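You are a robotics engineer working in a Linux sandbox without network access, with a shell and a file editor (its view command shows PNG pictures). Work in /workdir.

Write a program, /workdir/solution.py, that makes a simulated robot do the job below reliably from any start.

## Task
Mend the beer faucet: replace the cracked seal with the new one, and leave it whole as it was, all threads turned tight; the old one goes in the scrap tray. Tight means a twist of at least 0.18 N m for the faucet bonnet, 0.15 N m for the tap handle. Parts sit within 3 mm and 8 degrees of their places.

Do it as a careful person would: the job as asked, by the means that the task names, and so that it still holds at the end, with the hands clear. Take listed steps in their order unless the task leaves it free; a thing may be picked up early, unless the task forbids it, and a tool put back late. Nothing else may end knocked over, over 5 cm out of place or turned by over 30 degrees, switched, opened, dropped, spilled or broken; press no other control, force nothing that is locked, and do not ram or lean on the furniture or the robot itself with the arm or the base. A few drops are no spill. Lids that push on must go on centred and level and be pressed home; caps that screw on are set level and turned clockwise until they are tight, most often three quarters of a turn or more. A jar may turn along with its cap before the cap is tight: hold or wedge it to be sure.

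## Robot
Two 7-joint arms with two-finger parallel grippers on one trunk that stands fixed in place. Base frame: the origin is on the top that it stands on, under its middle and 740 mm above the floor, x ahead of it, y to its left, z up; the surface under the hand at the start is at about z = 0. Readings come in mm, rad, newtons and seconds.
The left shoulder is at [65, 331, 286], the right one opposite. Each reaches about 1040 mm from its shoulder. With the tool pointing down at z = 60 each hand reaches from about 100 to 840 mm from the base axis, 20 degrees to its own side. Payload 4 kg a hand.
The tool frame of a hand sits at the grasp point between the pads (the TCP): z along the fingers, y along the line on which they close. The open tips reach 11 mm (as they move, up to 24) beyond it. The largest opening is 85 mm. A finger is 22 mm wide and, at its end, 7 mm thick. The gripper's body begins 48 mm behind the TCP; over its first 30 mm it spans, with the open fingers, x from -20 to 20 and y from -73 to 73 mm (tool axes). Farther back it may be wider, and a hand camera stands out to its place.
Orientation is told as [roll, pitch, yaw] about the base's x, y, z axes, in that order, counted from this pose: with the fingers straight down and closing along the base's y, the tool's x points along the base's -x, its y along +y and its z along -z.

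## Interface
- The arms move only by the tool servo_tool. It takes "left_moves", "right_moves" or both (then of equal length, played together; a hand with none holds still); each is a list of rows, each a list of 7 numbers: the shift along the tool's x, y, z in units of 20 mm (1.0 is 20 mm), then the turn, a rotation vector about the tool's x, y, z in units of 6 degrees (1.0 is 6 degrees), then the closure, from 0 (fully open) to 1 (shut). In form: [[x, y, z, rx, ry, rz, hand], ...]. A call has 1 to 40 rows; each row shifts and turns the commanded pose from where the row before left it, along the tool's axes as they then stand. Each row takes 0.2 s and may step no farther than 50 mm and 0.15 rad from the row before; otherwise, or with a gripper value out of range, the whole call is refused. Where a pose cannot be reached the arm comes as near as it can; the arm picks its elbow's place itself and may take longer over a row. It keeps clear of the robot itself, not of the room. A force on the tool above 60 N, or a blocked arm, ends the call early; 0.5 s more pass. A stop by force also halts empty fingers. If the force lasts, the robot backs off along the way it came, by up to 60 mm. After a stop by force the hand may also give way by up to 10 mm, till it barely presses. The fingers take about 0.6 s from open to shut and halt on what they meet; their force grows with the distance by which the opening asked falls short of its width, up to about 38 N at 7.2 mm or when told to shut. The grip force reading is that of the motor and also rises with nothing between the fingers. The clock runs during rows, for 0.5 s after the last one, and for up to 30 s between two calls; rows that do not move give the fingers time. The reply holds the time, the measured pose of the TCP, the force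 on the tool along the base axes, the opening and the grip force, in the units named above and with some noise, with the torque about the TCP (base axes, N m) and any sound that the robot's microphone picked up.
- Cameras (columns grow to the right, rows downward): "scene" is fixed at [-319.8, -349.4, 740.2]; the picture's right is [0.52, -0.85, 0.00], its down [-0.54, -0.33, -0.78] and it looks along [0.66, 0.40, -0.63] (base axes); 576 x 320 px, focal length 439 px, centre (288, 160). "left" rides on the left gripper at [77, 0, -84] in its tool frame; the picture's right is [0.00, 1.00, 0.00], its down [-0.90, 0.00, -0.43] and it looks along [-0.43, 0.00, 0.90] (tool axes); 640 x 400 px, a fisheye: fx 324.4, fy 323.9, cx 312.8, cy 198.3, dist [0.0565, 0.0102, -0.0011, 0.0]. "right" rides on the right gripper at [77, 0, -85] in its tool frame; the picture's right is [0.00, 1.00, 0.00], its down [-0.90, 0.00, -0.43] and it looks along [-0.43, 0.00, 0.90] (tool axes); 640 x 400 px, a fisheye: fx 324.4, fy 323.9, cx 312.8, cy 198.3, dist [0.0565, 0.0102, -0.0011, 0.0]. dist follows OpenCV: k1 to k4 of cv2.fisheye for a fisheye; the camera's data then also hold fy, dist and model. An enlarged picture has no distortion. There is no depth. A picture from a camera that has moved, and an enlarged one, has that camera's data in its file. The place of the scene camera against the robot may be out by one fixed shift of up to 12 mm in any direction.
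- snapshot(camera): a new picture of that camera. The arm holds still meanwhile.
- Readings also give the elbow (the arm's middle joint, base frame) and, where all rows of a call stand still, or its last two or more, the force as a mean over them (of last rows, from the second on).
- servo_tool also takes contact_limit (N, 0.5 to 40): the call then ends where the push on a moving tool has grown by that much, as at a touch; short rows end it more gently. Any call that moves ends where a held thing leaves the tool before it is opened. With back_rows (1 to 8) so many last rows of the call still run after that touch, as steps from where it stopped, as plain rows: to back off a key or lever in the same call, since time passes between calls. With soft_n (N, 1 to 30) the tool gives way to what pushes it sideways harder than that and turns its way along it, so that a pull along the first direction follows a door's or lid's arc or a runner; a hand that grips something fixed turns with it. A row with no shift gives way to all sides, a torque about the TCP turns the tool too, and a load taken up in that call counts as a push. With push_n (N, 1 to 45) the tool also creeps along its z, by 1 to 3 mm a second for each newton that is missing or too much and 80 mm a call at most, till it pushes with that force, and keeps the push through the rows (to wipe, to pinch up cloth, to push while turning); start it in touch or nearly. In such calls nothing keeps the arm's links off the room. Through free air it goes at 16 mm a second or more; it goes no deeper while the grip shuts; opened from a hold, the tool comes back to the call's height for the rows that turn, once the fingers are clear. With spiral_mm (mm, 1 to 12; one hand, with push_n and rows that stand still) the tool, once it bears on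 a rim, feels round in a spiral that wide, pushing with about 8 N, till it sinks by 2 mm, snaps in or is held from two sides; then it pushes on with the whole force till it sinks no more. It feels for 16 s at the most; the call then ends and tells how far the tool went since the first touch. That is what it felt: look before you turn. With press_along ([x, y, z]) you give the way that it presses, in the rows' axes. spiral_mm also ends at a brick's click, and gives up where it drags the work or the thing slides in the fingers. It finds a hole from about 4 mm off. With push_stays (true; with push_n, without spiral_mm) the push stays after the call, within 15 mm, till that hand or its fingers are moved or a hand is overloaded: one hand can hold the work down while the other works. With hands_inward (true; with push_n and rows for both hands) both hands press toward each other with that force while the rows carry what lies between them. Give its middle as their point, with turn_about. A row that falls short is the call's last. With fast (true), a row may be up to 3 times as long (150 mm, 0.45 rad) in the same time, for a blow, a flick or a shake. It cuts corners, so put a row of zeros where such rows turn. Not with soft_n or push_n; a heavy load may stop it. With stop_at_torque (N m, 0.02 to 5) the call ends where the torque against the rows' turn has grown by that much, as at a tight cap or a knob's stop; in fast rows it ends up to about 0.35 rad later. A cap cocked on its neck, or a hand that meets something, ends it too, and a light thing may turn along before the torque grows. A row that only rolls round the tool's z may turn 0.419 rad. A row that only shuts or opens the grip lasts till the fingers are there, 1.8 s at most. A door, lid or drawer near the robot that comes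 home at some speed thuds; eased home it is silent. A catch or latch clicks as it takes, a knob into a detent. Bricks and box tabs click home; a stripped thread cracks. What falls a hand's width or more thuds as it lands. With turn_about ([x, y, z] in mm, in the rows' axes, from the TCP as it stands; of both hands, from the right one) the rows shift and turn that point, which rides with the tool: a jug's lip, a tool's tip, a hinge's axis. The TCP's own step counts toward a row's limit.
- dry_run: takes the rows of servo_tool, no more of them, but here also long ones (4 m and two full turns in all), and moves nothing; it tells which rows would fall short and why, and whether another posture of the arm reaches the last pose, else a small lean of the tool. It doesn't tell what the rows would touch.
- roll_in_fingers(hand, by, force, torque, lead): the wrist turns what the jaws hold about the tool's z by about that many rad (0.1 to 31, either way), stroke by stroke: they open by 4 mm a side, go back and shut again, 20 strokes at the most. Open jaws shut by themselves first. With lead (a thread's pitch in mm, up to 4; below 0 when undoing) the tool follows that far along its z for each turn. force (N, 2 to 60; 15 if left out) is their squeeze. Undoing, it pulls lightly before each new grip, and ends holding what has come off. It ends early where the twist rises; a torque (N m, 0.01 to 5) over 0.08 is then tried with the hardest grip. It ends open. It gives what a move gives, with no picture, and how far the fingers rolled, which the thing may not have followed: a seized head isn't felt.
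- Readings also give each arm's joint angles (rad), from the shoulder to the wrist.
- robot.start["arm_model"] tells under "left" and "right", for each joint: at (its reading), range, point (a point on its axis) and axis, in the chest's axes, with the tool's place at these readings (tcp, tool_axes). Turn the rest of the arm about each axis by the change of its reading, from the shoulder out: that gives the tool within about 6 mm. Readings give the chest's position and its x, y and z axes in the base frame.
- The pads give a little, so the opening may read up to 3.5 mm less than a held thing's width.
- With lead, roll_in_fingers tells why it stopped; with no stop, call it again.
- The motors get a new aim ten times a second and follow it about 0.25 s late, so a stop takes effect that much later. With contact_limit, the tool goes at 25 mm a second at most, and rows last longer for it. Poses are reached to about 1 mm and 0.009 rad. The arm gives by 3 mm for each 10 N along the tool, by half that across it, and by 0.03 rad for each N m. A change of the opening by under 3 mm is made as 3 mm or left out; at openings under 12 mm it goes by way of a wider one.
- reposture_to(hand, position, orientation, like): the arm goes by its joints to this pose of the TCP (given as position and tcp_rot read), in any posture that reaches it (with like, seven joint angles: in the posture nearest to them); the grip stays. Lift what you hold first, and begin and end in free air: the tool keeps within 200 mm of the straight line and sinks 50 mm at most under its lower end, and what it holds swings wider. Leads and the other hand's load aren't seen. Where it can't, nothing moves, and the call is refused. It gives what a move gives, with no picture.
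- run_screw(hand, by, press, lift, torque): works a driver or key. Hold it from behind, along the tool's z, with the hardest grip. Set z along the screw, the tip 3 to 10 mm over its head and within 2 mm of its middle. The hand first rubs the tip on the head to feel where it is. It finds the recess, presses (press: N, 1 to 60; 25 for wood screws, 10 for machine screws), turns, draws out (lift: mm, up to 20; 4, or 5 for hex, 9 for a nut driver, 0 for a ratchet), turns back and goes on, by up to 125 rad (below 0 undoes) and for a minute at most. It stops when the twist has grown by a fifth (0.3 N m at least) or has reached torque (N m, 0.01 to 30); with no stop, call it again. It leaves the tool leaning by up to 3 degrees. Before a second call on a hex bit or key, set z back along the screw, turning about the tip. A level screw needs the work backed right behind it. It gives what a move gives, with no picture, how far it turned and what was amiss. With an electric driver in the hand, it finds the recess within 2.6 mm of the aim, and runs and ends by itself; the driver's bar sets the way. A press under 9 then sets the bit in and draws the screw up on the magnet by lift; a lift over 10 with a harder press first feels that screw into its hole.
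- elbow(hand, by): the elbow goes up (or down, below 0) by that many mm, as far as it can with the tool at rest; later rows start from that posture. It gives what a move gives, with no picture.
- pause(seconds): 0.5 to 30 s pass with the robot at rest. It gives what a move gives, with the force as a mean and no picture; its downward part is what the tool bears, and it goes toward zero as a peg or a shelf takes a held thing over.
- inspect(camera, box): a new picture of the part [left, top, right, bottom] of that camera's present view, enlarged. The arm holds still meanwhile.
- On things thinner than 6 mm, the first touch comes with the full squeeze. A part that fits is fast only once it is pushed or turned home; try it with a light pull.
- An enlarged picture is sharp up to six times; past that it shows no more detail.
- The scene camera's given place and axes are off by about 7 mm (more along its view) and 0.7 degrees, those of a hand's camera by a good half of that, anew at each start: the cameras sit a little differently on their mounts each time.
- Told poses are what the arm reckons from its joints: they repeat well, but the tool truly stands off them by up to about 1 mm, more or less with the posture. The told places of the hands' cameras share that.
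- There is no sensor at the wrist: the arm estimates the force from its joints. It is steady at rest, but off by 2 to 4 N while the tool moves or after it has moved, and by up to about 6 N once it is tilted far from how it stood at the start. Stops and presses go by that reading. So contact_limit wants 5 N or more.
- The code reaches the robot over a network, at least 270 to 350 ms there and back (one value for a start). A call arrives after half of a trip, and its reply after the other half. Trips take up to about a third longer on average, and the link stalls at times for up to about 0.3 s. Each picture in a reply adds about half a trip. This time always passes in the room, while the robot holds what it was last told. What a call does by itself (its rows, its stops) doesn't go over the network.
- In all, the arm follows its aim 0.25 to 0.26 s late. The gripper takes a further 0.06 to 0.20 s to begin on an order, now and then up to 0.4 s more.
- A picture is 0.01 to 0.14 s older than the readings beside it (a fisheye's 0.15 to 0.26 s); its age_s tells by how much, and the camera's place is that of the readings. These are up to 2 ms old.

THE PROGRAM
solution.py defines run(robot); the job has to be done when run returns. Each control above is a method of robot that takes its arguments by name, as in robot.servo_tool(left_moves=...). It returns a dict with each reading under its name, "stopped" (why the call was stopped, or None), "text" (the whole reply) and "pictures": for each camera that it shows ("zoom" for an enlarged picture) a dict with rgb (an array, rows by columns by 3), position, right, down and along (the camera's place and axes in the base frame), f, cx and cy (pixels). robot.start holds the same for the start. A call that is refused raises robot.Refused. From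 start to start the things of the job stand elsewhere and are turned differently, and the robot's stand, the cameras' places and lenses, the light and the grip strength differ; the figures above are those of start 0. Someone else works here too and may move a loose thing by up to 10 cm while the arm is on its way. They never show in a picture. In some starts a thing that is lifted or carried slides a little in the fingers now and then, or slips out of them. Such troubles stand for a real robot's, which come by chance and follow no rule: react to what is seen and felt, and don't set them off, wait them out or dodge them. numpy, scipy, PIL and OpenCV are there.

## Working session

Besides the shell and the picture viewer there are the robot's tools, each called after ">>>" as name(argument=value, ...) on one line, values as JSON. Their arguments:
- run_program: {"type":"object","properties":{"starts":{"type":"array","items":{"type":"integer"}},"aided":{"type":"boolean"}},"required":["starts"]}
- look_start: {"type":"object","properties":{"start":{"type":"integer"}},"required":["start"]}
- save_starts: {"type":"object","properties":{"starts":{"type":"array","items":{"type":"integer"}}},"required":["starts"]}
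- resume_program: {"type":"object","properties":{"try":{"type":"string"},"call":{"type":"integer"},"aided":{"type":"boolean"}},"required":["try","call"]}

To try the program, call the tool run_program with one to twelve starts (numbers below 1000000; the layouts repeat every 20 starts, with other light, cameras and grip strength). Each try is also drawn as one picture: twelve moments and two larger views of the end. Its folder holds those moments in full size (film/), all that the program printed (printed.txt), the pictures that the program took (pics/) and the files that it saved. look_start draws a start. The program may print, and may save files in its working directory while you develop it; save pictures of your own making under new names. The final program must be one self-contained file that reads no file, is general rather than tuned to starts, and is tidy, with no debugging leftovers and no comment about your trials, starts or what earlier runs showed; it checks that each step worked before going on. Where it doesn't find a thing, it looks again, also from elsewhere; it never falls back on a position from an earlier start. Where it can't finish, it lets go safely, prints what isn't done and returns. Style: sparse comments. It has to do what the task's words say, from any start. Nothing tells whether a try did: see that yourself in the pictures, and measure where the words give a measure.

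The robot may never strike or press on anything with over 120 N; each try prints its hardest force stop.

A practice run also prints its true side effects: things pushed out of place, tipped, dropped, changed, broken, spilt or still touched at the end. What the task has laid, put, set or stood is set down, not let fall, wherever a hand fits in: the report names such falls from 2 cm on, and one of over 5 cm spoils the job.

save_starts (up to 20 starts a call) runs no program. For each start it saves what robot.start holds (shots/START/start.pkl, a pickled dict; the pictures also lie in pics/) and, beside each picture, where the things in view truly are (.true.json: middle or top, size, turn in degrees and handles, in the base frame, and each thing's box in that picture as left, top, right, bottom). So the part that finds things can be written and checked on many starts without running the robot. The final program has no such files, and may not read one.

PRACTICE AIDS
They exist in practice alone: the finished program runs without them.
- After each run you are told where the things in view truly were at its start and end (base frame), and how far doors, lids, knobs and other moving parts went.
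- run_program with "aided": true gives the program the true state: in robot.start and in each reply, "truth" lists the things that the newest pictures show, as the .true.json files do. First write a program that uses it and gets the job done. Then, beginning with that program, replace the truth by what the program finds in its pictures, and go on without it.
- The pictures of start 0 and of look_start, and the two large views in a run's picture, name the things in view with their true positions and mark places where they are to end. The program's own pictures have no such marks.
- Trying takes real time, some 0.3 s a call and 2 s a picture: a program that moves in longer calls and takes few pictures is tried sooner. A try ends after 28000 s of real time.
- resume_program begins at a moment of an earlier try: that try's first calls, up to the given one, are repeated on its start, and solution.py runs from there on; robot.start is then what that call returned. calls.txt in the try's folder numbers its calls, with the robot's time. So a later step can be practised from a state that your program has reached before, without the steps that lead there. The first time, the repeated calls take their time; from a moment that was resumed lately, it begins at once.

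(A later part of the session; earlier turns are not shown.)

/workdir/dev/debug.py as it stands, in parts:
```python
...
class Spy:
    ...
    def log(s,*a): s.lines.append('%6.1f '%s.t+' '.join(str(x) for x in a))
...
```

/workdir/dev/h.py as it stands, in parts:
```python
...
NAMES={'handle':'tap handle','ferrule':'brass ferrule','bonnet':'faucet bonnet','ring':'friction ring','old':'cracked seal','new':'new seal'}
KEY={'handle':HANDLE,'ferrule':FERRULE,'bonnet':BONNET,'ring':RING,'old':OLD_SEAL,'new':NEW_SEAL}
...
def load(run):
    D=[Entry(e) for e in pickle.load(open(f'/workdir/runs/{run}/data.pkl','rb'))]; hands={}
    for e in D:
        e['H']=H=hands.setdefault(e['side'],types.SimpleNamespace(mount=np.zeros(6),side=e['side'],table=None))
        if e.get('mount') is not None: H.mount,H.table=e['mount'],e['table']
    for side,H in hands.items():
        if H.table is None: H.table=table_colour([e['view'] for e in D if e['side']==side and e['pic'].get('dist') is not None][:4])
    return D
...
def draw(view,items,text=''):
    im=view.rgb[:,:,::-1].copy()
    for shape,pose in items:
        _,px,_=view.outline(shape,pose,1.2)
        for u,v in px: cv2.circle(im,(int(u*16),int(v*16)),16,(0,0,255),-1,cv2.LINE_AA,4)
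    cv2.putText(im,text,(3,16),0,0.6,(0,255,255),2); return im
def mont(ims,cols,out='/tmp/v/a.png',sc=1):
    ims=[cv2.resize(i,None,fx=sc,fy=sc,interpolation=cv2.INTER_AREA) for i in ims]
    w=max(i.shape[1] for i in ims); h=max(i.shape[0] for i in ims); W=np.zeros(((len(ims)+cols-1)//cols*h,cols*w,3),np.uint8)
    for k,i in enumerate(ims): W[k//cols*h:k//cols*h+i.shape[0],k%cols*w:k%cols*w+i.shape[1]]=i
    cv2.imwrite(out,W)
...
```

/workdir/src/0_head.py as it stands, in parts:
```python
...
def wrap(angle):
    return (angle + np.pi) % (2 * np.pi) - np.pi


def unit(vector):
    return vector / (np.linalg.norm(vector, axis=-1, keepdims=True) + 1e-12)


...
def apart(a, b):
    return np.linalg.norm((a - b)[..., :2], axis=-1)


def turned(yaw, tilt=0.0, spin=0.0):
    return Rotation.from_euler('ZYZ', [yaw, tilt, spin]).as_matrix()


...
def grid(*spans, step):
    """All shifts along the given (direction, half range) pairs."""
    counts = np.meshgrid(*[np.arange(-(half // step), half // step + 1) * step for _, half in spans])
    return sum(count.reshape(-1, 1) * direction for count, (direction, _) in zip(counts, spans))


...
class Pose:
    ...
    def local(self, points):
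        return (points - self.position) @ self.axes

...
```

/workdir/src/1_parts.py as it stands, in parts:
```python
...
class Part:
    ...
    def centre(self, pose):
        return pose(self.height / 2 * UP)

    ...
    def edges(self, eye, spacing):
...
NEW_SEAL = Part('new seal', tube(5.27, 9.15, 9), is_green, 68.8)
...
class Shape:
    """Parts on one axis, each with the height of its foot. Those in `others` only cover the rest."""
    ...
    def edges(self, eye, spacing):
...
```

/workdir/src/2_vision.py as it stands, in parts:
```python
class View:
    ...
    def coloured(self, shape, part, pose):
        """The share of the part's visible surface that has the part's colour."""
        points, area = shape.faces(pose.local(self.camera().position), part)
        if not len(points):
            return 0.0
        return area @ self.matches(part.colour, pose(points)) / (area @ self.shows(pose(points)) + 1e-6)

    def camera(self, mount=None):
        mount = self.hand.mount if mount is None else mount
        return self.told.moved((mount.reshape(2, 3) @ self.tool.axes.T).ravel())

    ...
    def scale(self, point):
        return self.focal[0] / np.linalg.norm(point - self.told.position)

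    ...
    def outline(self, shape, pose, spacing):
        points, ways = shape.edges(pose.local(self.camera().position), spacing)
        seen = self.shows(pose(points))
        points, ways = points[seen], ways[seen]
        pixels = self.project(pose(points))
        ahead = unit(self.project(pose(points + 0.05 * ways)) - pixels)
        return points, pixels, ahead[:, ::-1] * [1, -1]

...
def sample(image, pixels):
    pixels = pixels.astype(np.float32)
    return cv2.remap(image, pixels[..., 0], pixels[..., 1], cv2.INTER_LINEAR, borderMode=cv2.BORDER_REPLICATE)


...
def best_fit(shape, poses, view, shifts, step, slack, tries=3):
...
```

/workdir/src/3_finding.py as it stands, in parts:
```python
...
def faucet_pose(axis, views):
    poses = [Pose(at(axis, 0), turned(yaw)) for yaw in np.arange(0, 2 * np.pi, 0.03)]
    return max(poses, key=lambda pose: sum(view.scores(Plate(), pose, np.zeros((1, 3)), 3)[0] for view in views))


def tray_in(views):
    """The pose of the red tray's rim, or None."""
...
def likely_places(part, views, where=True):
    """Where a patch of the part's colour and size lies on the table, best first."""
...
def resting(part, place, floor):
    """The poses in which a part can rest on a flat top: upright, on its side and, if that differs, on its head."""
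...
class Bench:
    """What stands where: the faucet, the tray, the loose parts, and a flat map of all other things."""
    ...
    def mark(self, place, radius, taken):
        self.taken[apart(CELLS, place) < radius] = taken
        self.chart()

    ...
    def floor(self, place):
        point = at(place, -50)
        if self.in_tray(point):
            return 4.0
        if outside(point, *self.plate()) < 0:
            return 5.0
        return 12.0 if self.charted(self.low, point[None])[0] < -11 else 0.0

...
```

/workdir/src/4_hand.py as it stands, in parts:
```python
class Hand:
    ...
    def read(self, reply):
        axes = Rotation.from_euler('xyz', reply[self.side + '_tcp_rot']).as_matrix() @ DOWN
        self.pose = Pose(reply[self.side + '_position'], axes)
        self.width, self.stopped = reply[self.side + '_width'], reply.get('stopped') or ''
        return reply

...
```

>>> run_program(starts=[2,3,8,17,18,19], aided=true)

```text
start 2: the program ran to its end; ended at 551 s after 281 calls; force stops 0; side effects: none; picture: runs/017_start2/film.png
truly, at the start (base frame, mm): new seal middle [403.0, 67.0, 5.0], turned 86.0 degrees; brass ferrule middle [340.0, 77.0, 96.0], turned -180.0 degrees; faucet bonnet middle [340.0, 77.0, 77.0], turned -180.0 degrees; tap handle middle [340.0, 77.0, 136.0], turned -180.0 degrees; scrap top [506.0, 88.0, 4.0], turned -153.0 degrees; faucet leaflet middle [424.0, -208.0, 133.0], turned -172.0 degrees; scrap tray middle [506.0, 88.0, 11.0], turned -153.0 degrees; peg block middle [150.0, 30.0, 12.0], turned -180.0 degrees; long brown tile middle [655.0, -28.0, 6.0], turned -180.0 degrees; short white tile middle [625.0, 105.0, 6.0], turned -90.0 degrees; short black tile middle [670.0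, 30.0, 6.0], turned -180.0 degrees
truly, at the end (base frame, mm): new seal middle [340.0, 77.0, 74.0], turned 7.0 degrees; friction ring middle [267.0, 32.0, 4.0], turned -149.0 degrees; brass ferrule middle [235.0, -28.0, 6.0], turned -163.0 degrees; faucet bonnet middle [191.0, 47.0, 18.0], turned -104.0 degrees; tap handle middle [395.0, 185.0, 34.0], turned -115.0 degrees; cracked seal middle [505.0, 91.0, 9.0], turned 161.0 degrees; scrap top [506.0, 88.0, 4.0], turned -153.0 degrees; wiring chart middle [370.0, -506.0, 133.0], turned 0.0 degrees
Trying again: the ferrule left the fingers.
Trying again: the ferrule is not on the stem.
Trying again: the bonnet left the fingers.
Trying again: the friction ring left the fingers.
Trying again: the new seal had to be gripped anew.
Trying again: the friction ring is not as it was last seen.
Trying again: the friction ring is not as it was last seen.
Trying again: the friction ring is not as it was last seen.
Trying again: the friction ring is not as it was last seen.
Trying again: the friction ring is not as it was last seen.
Trying again: the friction ring is not as it was last seen.
Trying again: the friction ring is not as it was last seen.
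Trying again: the arm did not get where it was going.
Trying again: the friction ring is not as it was last seen.
Trying again: the friction ring is not as it was last seen.
Trying again: the friction ring is not as it was last seen.
Trying again: the friction ring is not as it was last seen.
Stopped: too many tries failed. Not done: fit the friction ring; fit the bonnet; fit the ferrule; fit the handle; check that the cracked seal is still in the tray.

start 3: the program ran to its end; ended at 488 s after 246 calls; force stops 0; side effects: none; picture: runs/017_start3/film.png
truly, at the start (base frame, mm): new seal middle [71.0, -187.0, 5.0], turned -29.0 degrees; brass ferrule middle [223.0, -160.0, 96.0], turned -90.0 degrees; faucet bonnet middle [223.0, -160.0, 77.0], turned -90.0 degrees; tap handle middle [223.0, -160.0, 136.0], turned -90.0 degrees; scrap top [157.0, -5.0, 4.0], turned -94.0 degrees; faucet leaflet middle [555.0, -183.0, 133.0], turned -89.0 degrees; peg block middle [270.0, -350.0, 12.0], turned -90.0 degrees
truly, at the end (base frame, mm): new seal middle [223.0, -161.0, 74.0], turned -135.0 degrees; friction ring middle [224.0, -160.0, 82.0], turned -92.0 degrees; brass ferrule middle [167.0, -266.0, 6.0], turned -164.0 degrees; faucet bonnet middle [326.0, -159.0, 13.0], turned -24.0 degrees; tap handle middle [262.0, -47.0, 34.0], turned -64.0 degrees; cracked seal middle [159.0, -7.0, 9.0], turned -20.0 degrees; scrap top [157.0, -5.0, 4.0], turned -94.0 degrees; mosaic sample middle [449.0, 440.0, 77.0], turned -90.0 degrees
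Trying again: the bonnet left the fingers.
Trying again: the bonnet is not as it was last seen.
Trying again: the bonnet is not as it was last seen.
Trying again: the bonnet is not as it was last seen.
Trying again: the bonnet is not as it was last seen.
Trying again: the bonnet is not as it was last seen.
Trying again: the bonnet is not as it was last seen.
Trying again: the bonnet is not as it was last seen.
Trying again: the bonnet is not as it was last seen.
Trying again: the bonnet is not as it was last seen.
Trying again: the bonnet is not as it was last seen.
Trying again: the bonnet is not as it was last seen.
Trying again: the bonnet is not as it was last seen.
Stopped: too many tries failed. Not done: fit the bonnet; fit the ferrule; fit the handle; check that the cracked seal is still in the tray.

start 8: the program ran to its end; ended at 519 s after 334 calls; force stops 0; side effects: none; picture: runs/017_start8/film.png
truly, at the start (base frame, mm): new seal middle [43.0, -111.0, 5.0], turned 61.0 degrees; brass ferrule middle [173.0, -10.0, 96.0], turned -90.0 degrees; faucet bonnet middle [173.0, -10.0, 77.0], turned -90.0 degrees; tap handle middle [173.0, -10.0, 136.0], turned -90.0 degrees; scrap top [209.0, 174.0, 4.0], turned -102.0 degrees; faucet leaflet middle [484.0, -82.0, 133.0], turned -88.0 degrees; long brown tile middle [278.0, 305.0, 6.0], turned -90.0 degrees; peg block middle [220.0, -200.0, 12.0], turned -90.0 degrees; scrap tray middle [209.0, 174.0, 11.0], turned -102.0 degrees; short black tile middle [220.0, 320.0, 6.0], turned -90.0 degrees
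truly, at the end (base frame, mm): new seal middle [173.0, -10.0, 74.0], turned 96.0 degrees; friction ring middle [245.0, -90.0, 4.0], turned -112.0 degrees; brass ferrule middle [124.0, -120.0, 6.0], turned 131.0 degrees; faucet bonnet middle [307.0, -11.0, 13.0], turned -51.0 degrees; tap handle middle [207.0, -79.0, 34.0], turned 7.0 degrees; cracked seal middle [209.0, 171.0, 9.0], turned -38.0 degrees; scrap top [209.0, 174.0, 4.0], turned -102.0 degrees; mosaic sample middle [399.0, 590.0, 77.0], turned -90.0 degrees
Trying again: the handle left the fingers.
Trying again: the friction ring left the fingers.
Trying again: the friction ring is not as it was last seen.
Trying again: the friction ring is not as it was last seen.
Trying again: the friction ring is not as it was last seen.
Trying again: the place of the friction ring is out of reach.
Trying again: the friction ring is not as it was last seen.
Trying again: the friction ring is not as it was last seen.
Trying again: the friction ring is not as it was last seen.
Trying again: the friction ring is not as it was last seen.
Trying again: the place of the friction ring is out of reach.
Trying again: the place of the friction ring is out of reach.
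Trying again: the place of the friction ring is out of reach.
Trying again: the friction ring is not as it was last seen.
Stopped: too many tries failed. Not done: fit the friction ring; fit the bonnet; fit the ferrule; fit the handle; check that the cracked seal is still in the tray.

start 17: the program ran to its end; ended at 589 s after 441 calls; force stops 0; side effects: bf bonnet on the floor; bf worn was dropped, not set down; picture: runs/017_start17/film.png
truly, at the start (base frame, mm): new seal middle [147.0, -78.0, 5.0], turned 73.0 degrees; brass ferrule middle [173.0, -10.0, 96.0], turned -90.0 degrees; faucet bonnet middle [173.0, -10.0, 77.0], turned -90.0 degrees; tap handle middle [173.0, -10.0, 136.0], turned -90.0 degrees; scrap top [131.0, 117.0, 4.0], turned -96.0 degrees; faucet leaflet middle [482.0, -30.0, 133.0], turned -88.0 degrees; long brown tile middle [278.0, 305.0, 6.0], turned -90.0 degrees; short black tile middle [220.0, 320.0, 6.0], turned -90.0 degrees; peg block middle [220.0, -200.0, 12.0], turned -90.0 degrees; square black tile middle [255.0, 405.0, 6.0], turned -90.0 degrees
truly, at the end (base frame, mm): new seal middle [174.0, -11.0, 74.0], turned 82.0 degrees; friction ring middle [173.0, -10.0, 82.0], turned -94.0 degrees; brass ferrule middle [223.0, -121.0, 6.0], turned 141.0 degrees; tap handle middle [211.0, -87.0, 15.0], turned 69.0 degrees; cracked seal middle [112.0, 115.0, 13.0], turned -49.0 degrees; scrap top [131.0, 117.0, 4.0], turned -96.0 degrees; mosaic sample middle [399.0, 590.0, 77.0], turned -90.0 degrees
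Trying again: the handle left the fingers.
Trying again: the bonnet left the fingers.
Trying again: the bonnet is not on the stem.
Trying again: something is in the way of the fingers.
Trying again: the cracked seal left the fingers.
Trying again: the place of the bonnet is out of reach.
Trying again: the place of the bonnet is out of reach.
Trying again: the place of the bonnet is out of reach.
Trying again: the place of the bonnet is out of reach.
Trying again: the place of the bonnet is out of reach.
Trying again: the place of the bonnet is out of reach.
Trying again: the place of the bonnet is out of reach.
Trying again: the place of the bonnet is out of reach.
Trying again: the place of the bonnet is out of reach.
Trying again: the bonnet is not as it was last seen.
Trying again: the bonnet is not as it was last seen.
Trying again: the bonnet is not as it was last seen.
Stopped: too many tries failed. Not done: fit the bonnet; fit the ferrule; fit the handle; check that the cracked seal is still in the tray.

start 18: the program ran to its end; ended at 509 s after 251 calls; force stops 0; side effects: none; picture: runs/017_start18/film.png
truly, at the start (base frame, mm): new seal middle [337.0, 11.0, 5.0], turned 96.0 degrees; brass ferrule middle [223.0, 40.0, 96.0], turned -90.0 degrees; faucet bonnet middle [223.0, 40.0, 77.0], turned -90.0 degrees; tap handle middle [223.0, 40.0, 136.0], turned -90.0 degrees; scrap top [92.0, 125.0, 4.0], turned 72.0 degrees; faucet leaflet middle [488.0, 65.0, 133.0], turned -93.0 degrees; long brown tile middle [328.0, 355.0, 6.0], turned -90.0 degrees; short white tile middle [195.0, 325.0, 6.0], turned 0.0 degrees; short black tile middle [270.0, 370.0, 6.0], turned -90.0 degrees; peg block middle [270.0, -150.0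, 12.0], turned -90.0 degrees; small teal tile middle [190.0, 384.0, 6.0], turned -90.0 degrees
truly, at the end (base frame, mm): new seal middle [223.0, 40.0, 74.0], turned 156.0 degrees; friction ring middle [269.0, 84.0, 9.0], turned -95.0 degrees; brass ferrule middle [121.0, -22.0, 6.0], turned 57.0 degrees; faucet bonnet middle [279.0, -66.0, 13.0], turned -102.0 degrees; tap handle middle [244.0, 159.0, 34.0], turned -70.0 degrees; cracked seal middle [93.0, 124.0, 9.0], turned 3.0 degrees; scrap top [92.0, 125.0, 4.0], turned 72.0 degrees; mosaic sample middle [449.0, 640.0, 77.0], turned -90.0 degrees; square black tile middle [305.0, 455.0, 6.0], turned -90.0 degrees
Trying again: the friction ring left the fingers.
Trying again: the new seal is not as it was last seen.
Trying again: the friction ring is not as it was last seen.
Trying again: the friction ring is not as it was last seen.
Trying again: the friction ring is not as it was last seen.
Trying again: the friction ring is not as it was last seen.
Trying again: something is in the way of the fingers.
Trying again: the friction ring is not as it was last seen.
Trying again: the friction ring is not as it was last seen.
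Trying again: the friction ring is not as it was last seen.
Trying again: the friction ring is not as it was last seen.
Trying again: the friction ring is not as it was last seen.
Trying again: the friction ring is not as it was last seen.
Trying again: the friction ring is not as it was last seen.
Stopped: too many tries failed. Not done: fit the friction ring; fit the bonnet; fit the ferrule; fit the handle; check that the cracked seal is still in the tray.

start 19: the program ran to its end; ended at 1072 s after 704 calls; force stops 3, the hardest at 80 N; side effects: bf worn was dropped, not set down; picture: runs/017_start19/film.png
truly, at the start (base frame, mm): new seal middle [347.0, -53.0, 5.0], turned -162.0 degrees; brass ferrule middle [223.0, 40.0, 96.0], turned -90.0 degrees; faucet bonnet middle [223.0, 40.0, 77.0], turned -90.0 degrees; tap handle middle [223.0, 40.0, 136.0], turned -90.0 degrees; scrap top [210.0, 213.0, 4.0], turned -121.0 degrees; faucet leaflet middle [518.0, 5.0, 133.0], turned -91.0 degrees; long brown tile middle [328.0, 355.0, 6.0], turned -90.0 degrees; peg block middle [270.0, -150.0, 12.0], turned -90.0 degrees; short black tile middle [270.0, 370.0, 6.0], turned -90.0 degrees; scrap tray middle [210.0, 213.0, 11.0], turned -121.0 degrees; short white tile middle [195.0, 325.0, 6.0], turned 0.0 degrees; square black tile middle [305.0, 455.0, 6.0], turned -90.0 degrees; small teal tile middle [190.0, 384.0, 6.0], turned -90.0 degrees
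truly, at the end (base frame, mm): new seal middle [223.0, 40.0, 73.0], turned -138.0 degrees; brass ferrule middle [222.0, 39.0, 96.0], turned 135.0 degrees; faucet bonnet middle [223.0, 40.0, 77.0], turned -136.0 degrees; tap handle middle [223.0, 40.0, 136.0], turned -108.0 degrees; cracked seal middle [248.0, 59.0, 10.0], turned -84.0 degrees; scrap top [210.0, 213.0, 4.0], turned -121.0 degrees; mosaic sample middle [449.0, 640.0, 77.0], turned -90.0 degrees; square black tile middle [305.0, 455.0, 6.0], turned -90.0 degrees
Trying again: the bonnet left the fingers.
Trying again: the cracked seal left the fingers.
Trying again: the cracked seal is not on the stem.
Trying again: the place of the cracked seal is out of reach.
Trying again: the place of the cracked seal is out of reach.
Trying again: the cracked seal is not as it was last seen.
Trying again: the cracked seal is not as it was last seen.
Trying again: the cracked seal is not as it was last seen.
Trying again: the place of the cracked seal is out of reach.
Trying again: the place of the cracked seal is out of reach.
Trying again: the cracked seal is not as it was last seen.
Trying again: the place of the bonnet is out of reach.
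Trying again: something is in the way of the fingers.
Trying again: the bonnet is not as it was last seen.
Trying again: the bonnet had to be gripped anew.
Trying again: the bonnet is not as it was last seen.
Trying again: the arm did not get where it was going.
Trying again: the bonnet is not as it was last seen.
Trying again: the bonnet had to be gripped anew.
Trying again: the ferrule left the fingers.
Trying again: the ferrule had to be gripped anew.
Trying again: the arm did not get where it was going.
Trying again: the place of the cracked seal is out of reach.
Trying again: the arm did not get where it was going.
Stopped: the arm did not get where it was going. Not done: check that the cracked seal is still in the tray.
```

```bash
cd /workdir && cat >> dev/debug.py <<'EOF'
_print=print
def print(*a):
    t=' '.join(map(str,a))
    if not t.startswith('Trying'): _print(t[:110])
EOF
cat > /tmp/t8.py <<'EOF'
exec(open('/workdir/dev/h.py').read())
import re
ims=[]; P={p.name:p for p in KEY.values()}
for run in sorted(glob.glob('runs/017_*')):
    run=run[5:]; D=load(run); L=open(f'runs/{run}/log.txt').read(); seen=[]
    for m in re.finditer(r'examine (.*?) -> P\(\[(.*?)\] z\[(.*?)\]\) c\[(.*?)\] true \[(.*?)\] t(\S*) #(\d+)',L):
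        c=np.array(m.group(4).split(),float); t=np.array(m.group(5).split(','),float); part=P[m.group(1)]
        if np.linalg.norm(c-t)>4 and not any(np.linalg.norm(c-q)<15 for q in seen):
            seen.append(c); z=unit(np.array(m.group(3).split(),float)); pose=Pose(np.array(m.group(2).split(),float),turned(np.arctan2(z[1],z[0]),np.arccos(z[2])))
            v=D[int(m.group(7))]['view']; im=cv2.resize(draw(v,[(Shape({part:0}),pose)]),(256,256),interpolation=cv2.INTER_AREA)
            cv2.putText(im,f'{run[9:]} #{m.group(7)} {part.name} {np.linalg.norm(c-t):.0f}',(3,14),0,0.45,(0,255,255),1); ims.append(im)
print(len(ims)); mont(ims[:28],7)
EOF
python3 /tmp/t8.py; grep -h -A1 "=== DROP" runs/017*/log.txt | grep DROP | cut -c1-80
```

```text
33
 178.9 === DROP handle [197. -64. 188.]
 247.1 === DROP bonnet [191. -12. 165.]
 350.4 === DROP cracked seal [144.  90. 157.]
 282.5 === DROP friction ring [258.  80. 158.]
 248.5 === DROP bonnet [134. -16. 165.]
 309.9 === DROP cracked seal [222.  65. 157.]
 820.8 === DROP ferrule [260. -30. 160.]
 200.8 === DROP ferrule [311.  64. 158.]
 251.6 === DROP bonnet [281.  48. 165.]
 281.1 === DROP friction ring [305.  60. 158.]
 239.0 === DROP bonnet [ 322. -160.  165.]
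 180.6 === DROP handle [206. -73. 188.]
 280.5 === DROP friction ring [236. -77. 157.]
```

View /tmp/v/a.png

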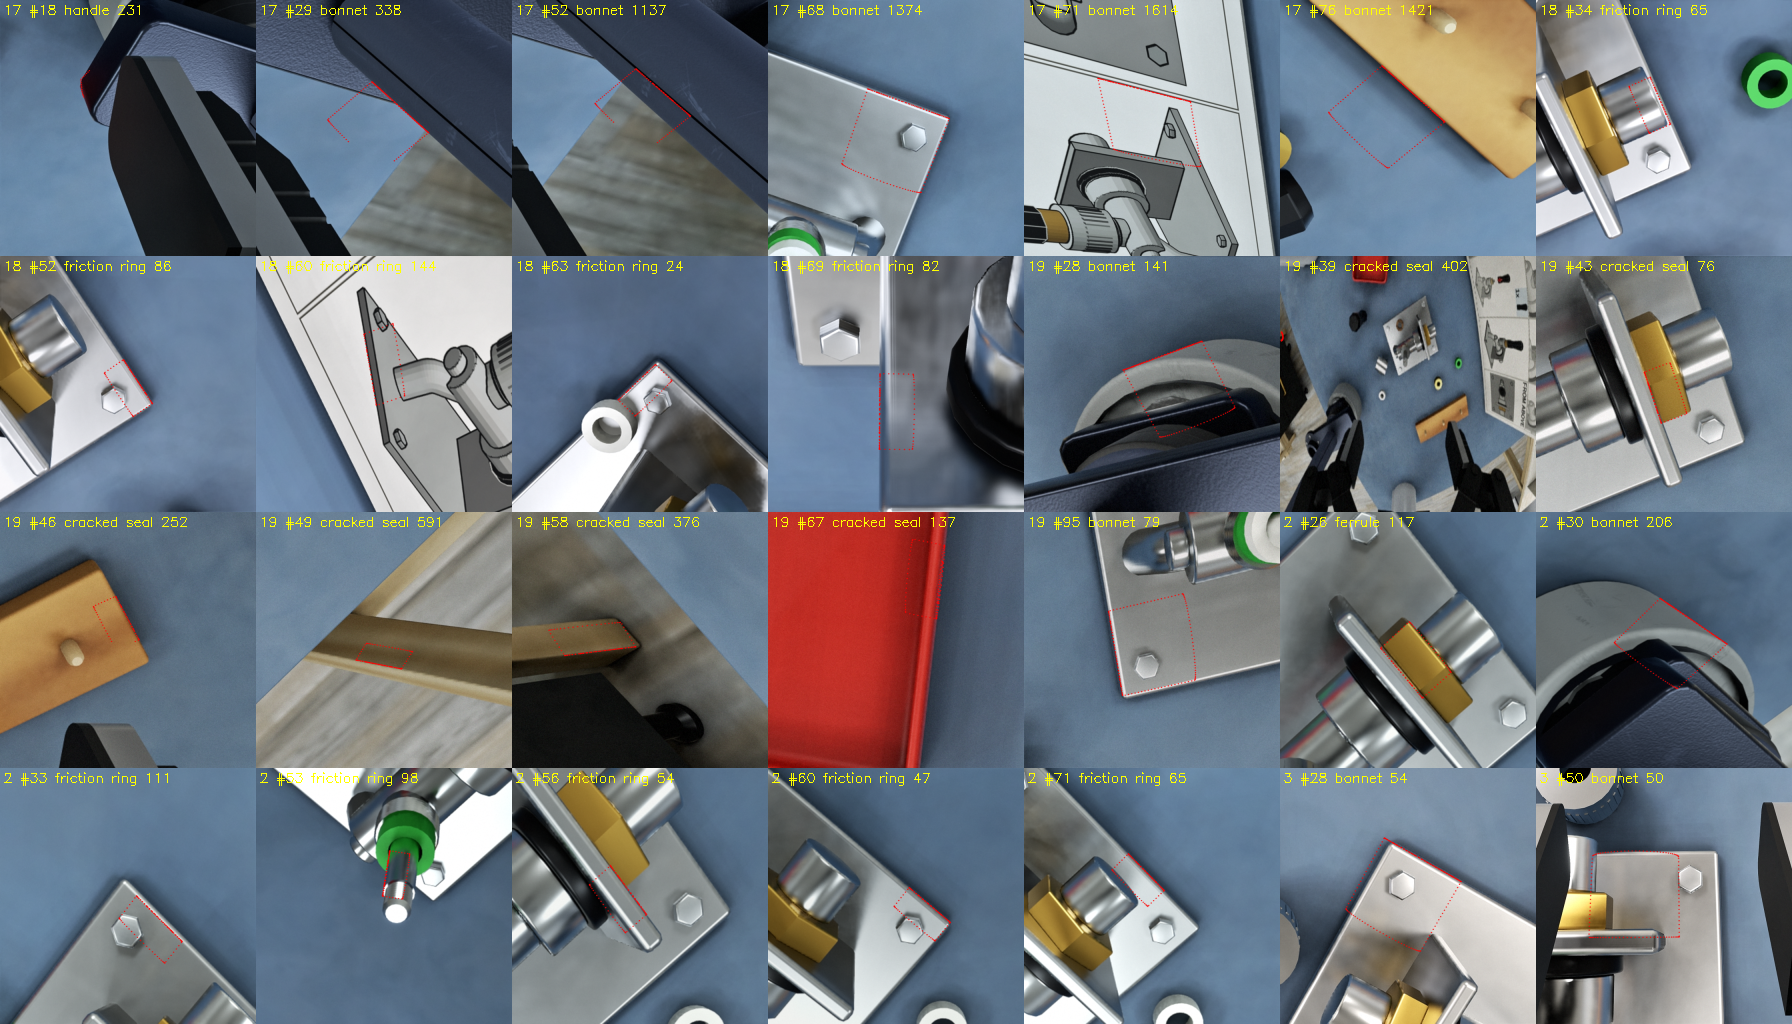

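```bash
cd /workdir && cat > /tmp/t9.py <<'EOF'
exec(open('/workdir/dev/h.py').read())
import re
TN={'handle':'tap handle','ferrule':'brass ferrule','bonnet':'faucet bonnet','friction ring':'friction ring','cracked seal':'cracked seal','new seal':'new seal'}
P={p.name:p for p in KEY.values()}; OUT=[]
for run in sorted(glob.glob('runs/017_*'))+['runs/016_start16','runs/016_start14']:
    run=run[5:]; D=load(run); L=open(f'runs/{run}/log.txt').read()
    ax=np.array(re.search(r'calibrate  -> \(\[(.*?)\]',L).group(1).split(),float)
    W=[e for e in D if e['tag'].startswith('look_round measure')][:6]; W=[e['view'] for e in W]
    B=Bench(W,faucet_pose(ax,W),tray_in(W),[np.array([60,330,0]),np.array([60,-330,0])]); s=likely_places(NEW_SEAL,W,B.tall>-15); B.mark(s[0],22,False); n=0
    for i,e in enumerate(D):
        if not e['tag'].startswith('examine') or e['pic'].get('dist') is not None: continue
        part=P[e['tag'].split(' ',2)[2]]; v=e['view']; c=v.camera(); t=e['truth'][TN[part.name]]; T=np.array(t['centre'])
        mid=c.position+c.axes[:,2]*(part.height/2-c.position[2])/c.axes[2,2]
        pos=apart(mid,T)<15 and T[2]<40
        if pos and t['tilt']<5 and 'find' not in e['tag'] and i%3: continue
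        for k,poses in enumerate(resting(part,mid,B.floor(mid))):
            shape,step=Shape({part:0}),max(1.0,1.5/v.scale(mid),(8+part.height/3)/16)
            pose,share=best_fit(shape,poses,v,grid((X,8+part.height/3),(Y,8+part.height/3),step=step),step,np.diag([2,2,3,.15,.15,.2]))
            tl=np.degrees(np.arccos(pose.axes[2,2])); tt=t['tilt']
            if part.reversible: tl,tt=min(tl,180-tl),min(tt,180-tt)
            good=np.linalg.norm(part.centre(pose)-T)<6 and abs(tl-tt)<15
            OUT.append(dict(run=run,i=i,part=part.name,k=k,p=pose.position,a=pose.axes,share=share,good=good,near=np.linalg.norm(part.centre(pose)-T)<15,tilt=t['tilt']))
        del e['view']
pickle.dump(OUT,open('/tmp/fits.pkl','wb')); print(len(OUT),sum(o['good'] for o in OUT))
EOF
time python3 /tmp/t9.py
cat > /tmp/t10.py <<'EOF'
exec(open('/workdir/dev/h.py').read())
P={p.name:p for p in KEY.values()}; OUT=pickle.load(open('/tmp/fits.pkl','rb')); cur=None; R=[]
def support(v,shape,pose,lo):
    pts,px,n=v.outline(shape,pose,0.8); allp,_=shape.edges(pose.local(v.camera().position),0.8)
    if len(pts)<10: return 0,0,0
    sc=v.scale(pose.position); reach=max(0.3*sc,1.0); st=np.linspace(-reach,reach,5)
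    q=px[:,None]+st[:,None]*n[:,None]; t=n[:,None,::-1]*[1,-1]; nn=n[:,None]
    f=lambda q:sum(sample(v.tone,q+k*t) for k in (-1.5,0,1.5))/3
    ac=np.linalg.norm(f(q+1.5*nn)-f(q-1.5*nn),axis=2); al=np.linalg.norm(sample(v.tone,q+1.5*t)-sample(v.tone,q-1.5*t),axis=2)
    s=np.clip((ac-1.5*al)/lo-0.5,0,1).max(1)
    ang=np.arctan2(*(px-px.mean(0)).T); sec=[s[np.abs(wrap(ang-a))<0.8].mean() if (np.abs(wrap(ang-a))<0.8).sum()>3 else 0 for a in np.arange(12)*np.pi/6]
    return s.mean(),min(sec),len(pts)/len(allp)
for o in OUT:
    if o['run']!=cur: D=load(o['run']); cur=o['run']
    v=D[o['i']]['view']; part=P[o['part']]; shape=Shape({part:0}); pose=Pose(o['p'],o['a'])
    o['m']=np.array([o['share'],*support(v,shape,pose,0.03),v.coloured(shape,part,pose)])
    if o['k']==len(list(resting(part,np.zeros(3),0)))-1: del D[o['i']]['view']
pickle.dump(OUT,open('/tmp/fits2.pkl','wb'))
print('share support sector visible colour')
for name in P:
    G=np.array([o['m'] for o in OUT if o['part']==name and o['good']])
    print(name,len(G),'good min',G.min(0),'med',np.median(G,0))
print('worst good'); 
for o in sorted([o for o in OUT if o['good']],key=lambda o:o['m'][1])[:8]: print(' ',o['run'],o['i'],o['part'],o['k'],o['tilt'],o['m'])
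print('best bad')
for o in sorted([o for o in OUT if not o['good'] and o['m'][4]>0.2],key=lambda o:-o['m'][1])[:22]: print(' ',o['run'],o['i'],o['part'],o['k'],o['near'],o['tilt'],o['m'])
EOF
python3 /tmp/t10.py
```

```text
548 47
share support sector visible colour
handle 7 good min [0.93 0.98 0.94 1.   0.55] med [0.96 0.99 0.95 1.   0.7 ]
ferrule 7 good min [0.28 0.24 0.09 1.   0.72] med [0.92 0.96 0.92 1.   0.96]
bonnet 14 good min [0.28 0.28 0.   1.   0.25] med [0.8  0.83 0.7  1.   0.58]
friction ring 7 good min [0.33 0.47 0.32 1.   0.47] med [0.99 0.99 0.98 1.   0.96]
real	0m42.702s
user	0m42.231s
sys	0m0.393s
Traceback (most recent call last):
  File "/tmp/t10.py", line 22, in <module>
    print(name,len(G),'good min',G.min(0),'med',np.median(G,0))
                                 ~~~~~^^^
ValueError: zero-size array to reduction operation minimum which has no identity
```

```bash
cd /workdir && cat > /tmp/t11.py <<'EOF'
exec(open('/workdir/dev/h.py').read())
P={p.name:p for p in KEY.values()}; OUT=pickle.load(open('/tmp/fits2.pkl','rb'))
G=sorted([o for o in OUT if o['good']],key=lambda o:o['m'][1])[:14]
B=sorted([o for o in OUT if not o['good'] and o['m'][4]>0.2],key=lambda o:-o['m'][1])[:14]
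ims=[]; C={}
for o in G+B:
    D=C.setdefault(o['run'],None) or load(o['run']); C[o['run']]=D
    im=cv2.resize(draw(D[o['i']]['view'],[(Shape({P[o['part']]:0}),Pose(o['p'],o['a']))]),(256,256),interpolation=cv2.INTER_AREA)
    cv2.putText(im,f"{'G' if o['good'] else 'B'} {o['run'][9:]} #{o['i']} {o['part'][:8]} t{o['tilt']}",(3,14),0,0.45,(0,255,255),1); cv2.putText(im,str(o['m']),(3,250),0,0.45,(0,255,255),1); ims.append(im)
mont(ims,7)
EOF
python3 /tmp/t11.py
```

```text
(no output)
```

View /tmp/v/a.png

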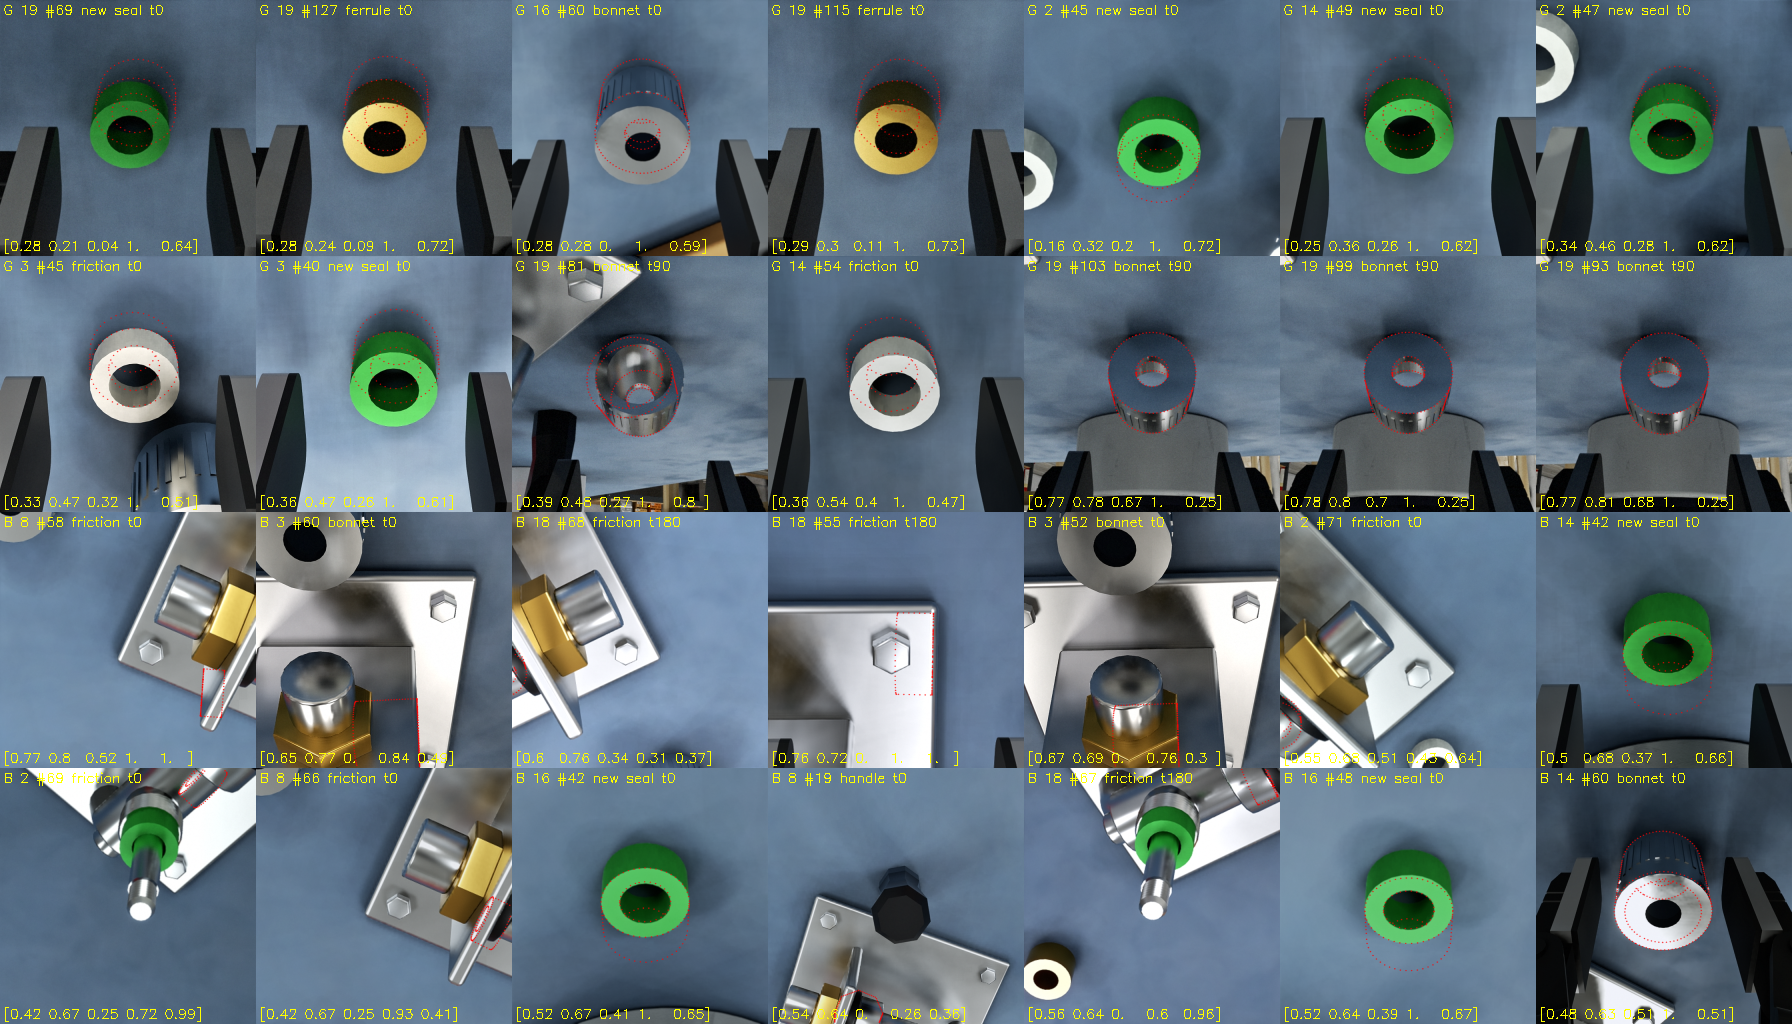

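```bash
cd /workdir && cat > /tmp/t12.py <<'EOF'
exec(open('/workdir/dev/h.py').read())
D=load('017_start19')
for i,k in ((69,'new'),(127,'ferrule')):
    e=D[i]; v=e['view']; c=v.camera(); part=KEY[k]
    mid=c.position+c.axes[:,2]*(part.height/2-c.position[2])/c.axes[2,2]
    print(e['tag'],mid,e['truth'][NAMES[k]]['centre'],v.centre,v.size,v.focal,v.scale(mid))
OUT=pickle.load(open('/tmp/fits2.pkl','rb'))
for o in OUT:
    if o['run']=='017_start19' and o['i'] in (69,127): print(o['k'],o['p'],o['a'][:,2],o['m'])
EOF
python3 /tmp/t12.py
```

```text
examine pick new seal [363.47 -39.43   4.5 ] [347.0, -53.0, 5.0] [339.3 105.9] [640 640] [1582.9 1582.9] 11.889689586302882
examine pick ferrule [293.93 -48.64   6.  ] [280.0, -66.0, 6.0] [323.8 116.5] [640 640] [1458.7 1458.7] 10.88096371286637
0 [352.3  -50.69  -0.55] [-0.05  0.03  1.  ] [0.28 0.21 0.04 1.   0.64]
1 [349.25 -51.33  10.56] [0.87 0.49 0.03] [0.41 0.34 0.23 1.   0.81]
0 [283.68 -61.79  -1.39] [-0.05  0.    1.  ] [0.28 0.24 0.09 1.   0.72]
1 [284.84 -65.19   8.53] [-0.52  0.85  0.03] [0.33 0.31 0.01 1.   0.76]
```

```bash
cd /workdir && ls && cat dev/build.sh && wc -l src/*
```

```text
dev
pics
runs
shots
solution.py
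src
start0
#!/bin/bash
# build.sh [final | extra files]
cd /workdir
if [ "$1" = final ]; then cat src/*.py > solution.py; else cat src/*.py dev/debug.py "$@" > solution.py; fi
python3 -c "import ast;ast.parse(open('solution.py').read())" && wc -l solution.py
   86 src/0_head.py
  142 src/1_parts.py
  167 src/2_vision.py
  190 src/3_finding.py
  179 src/4_hand.py
  489 src/5_job.py
 1253 total
```

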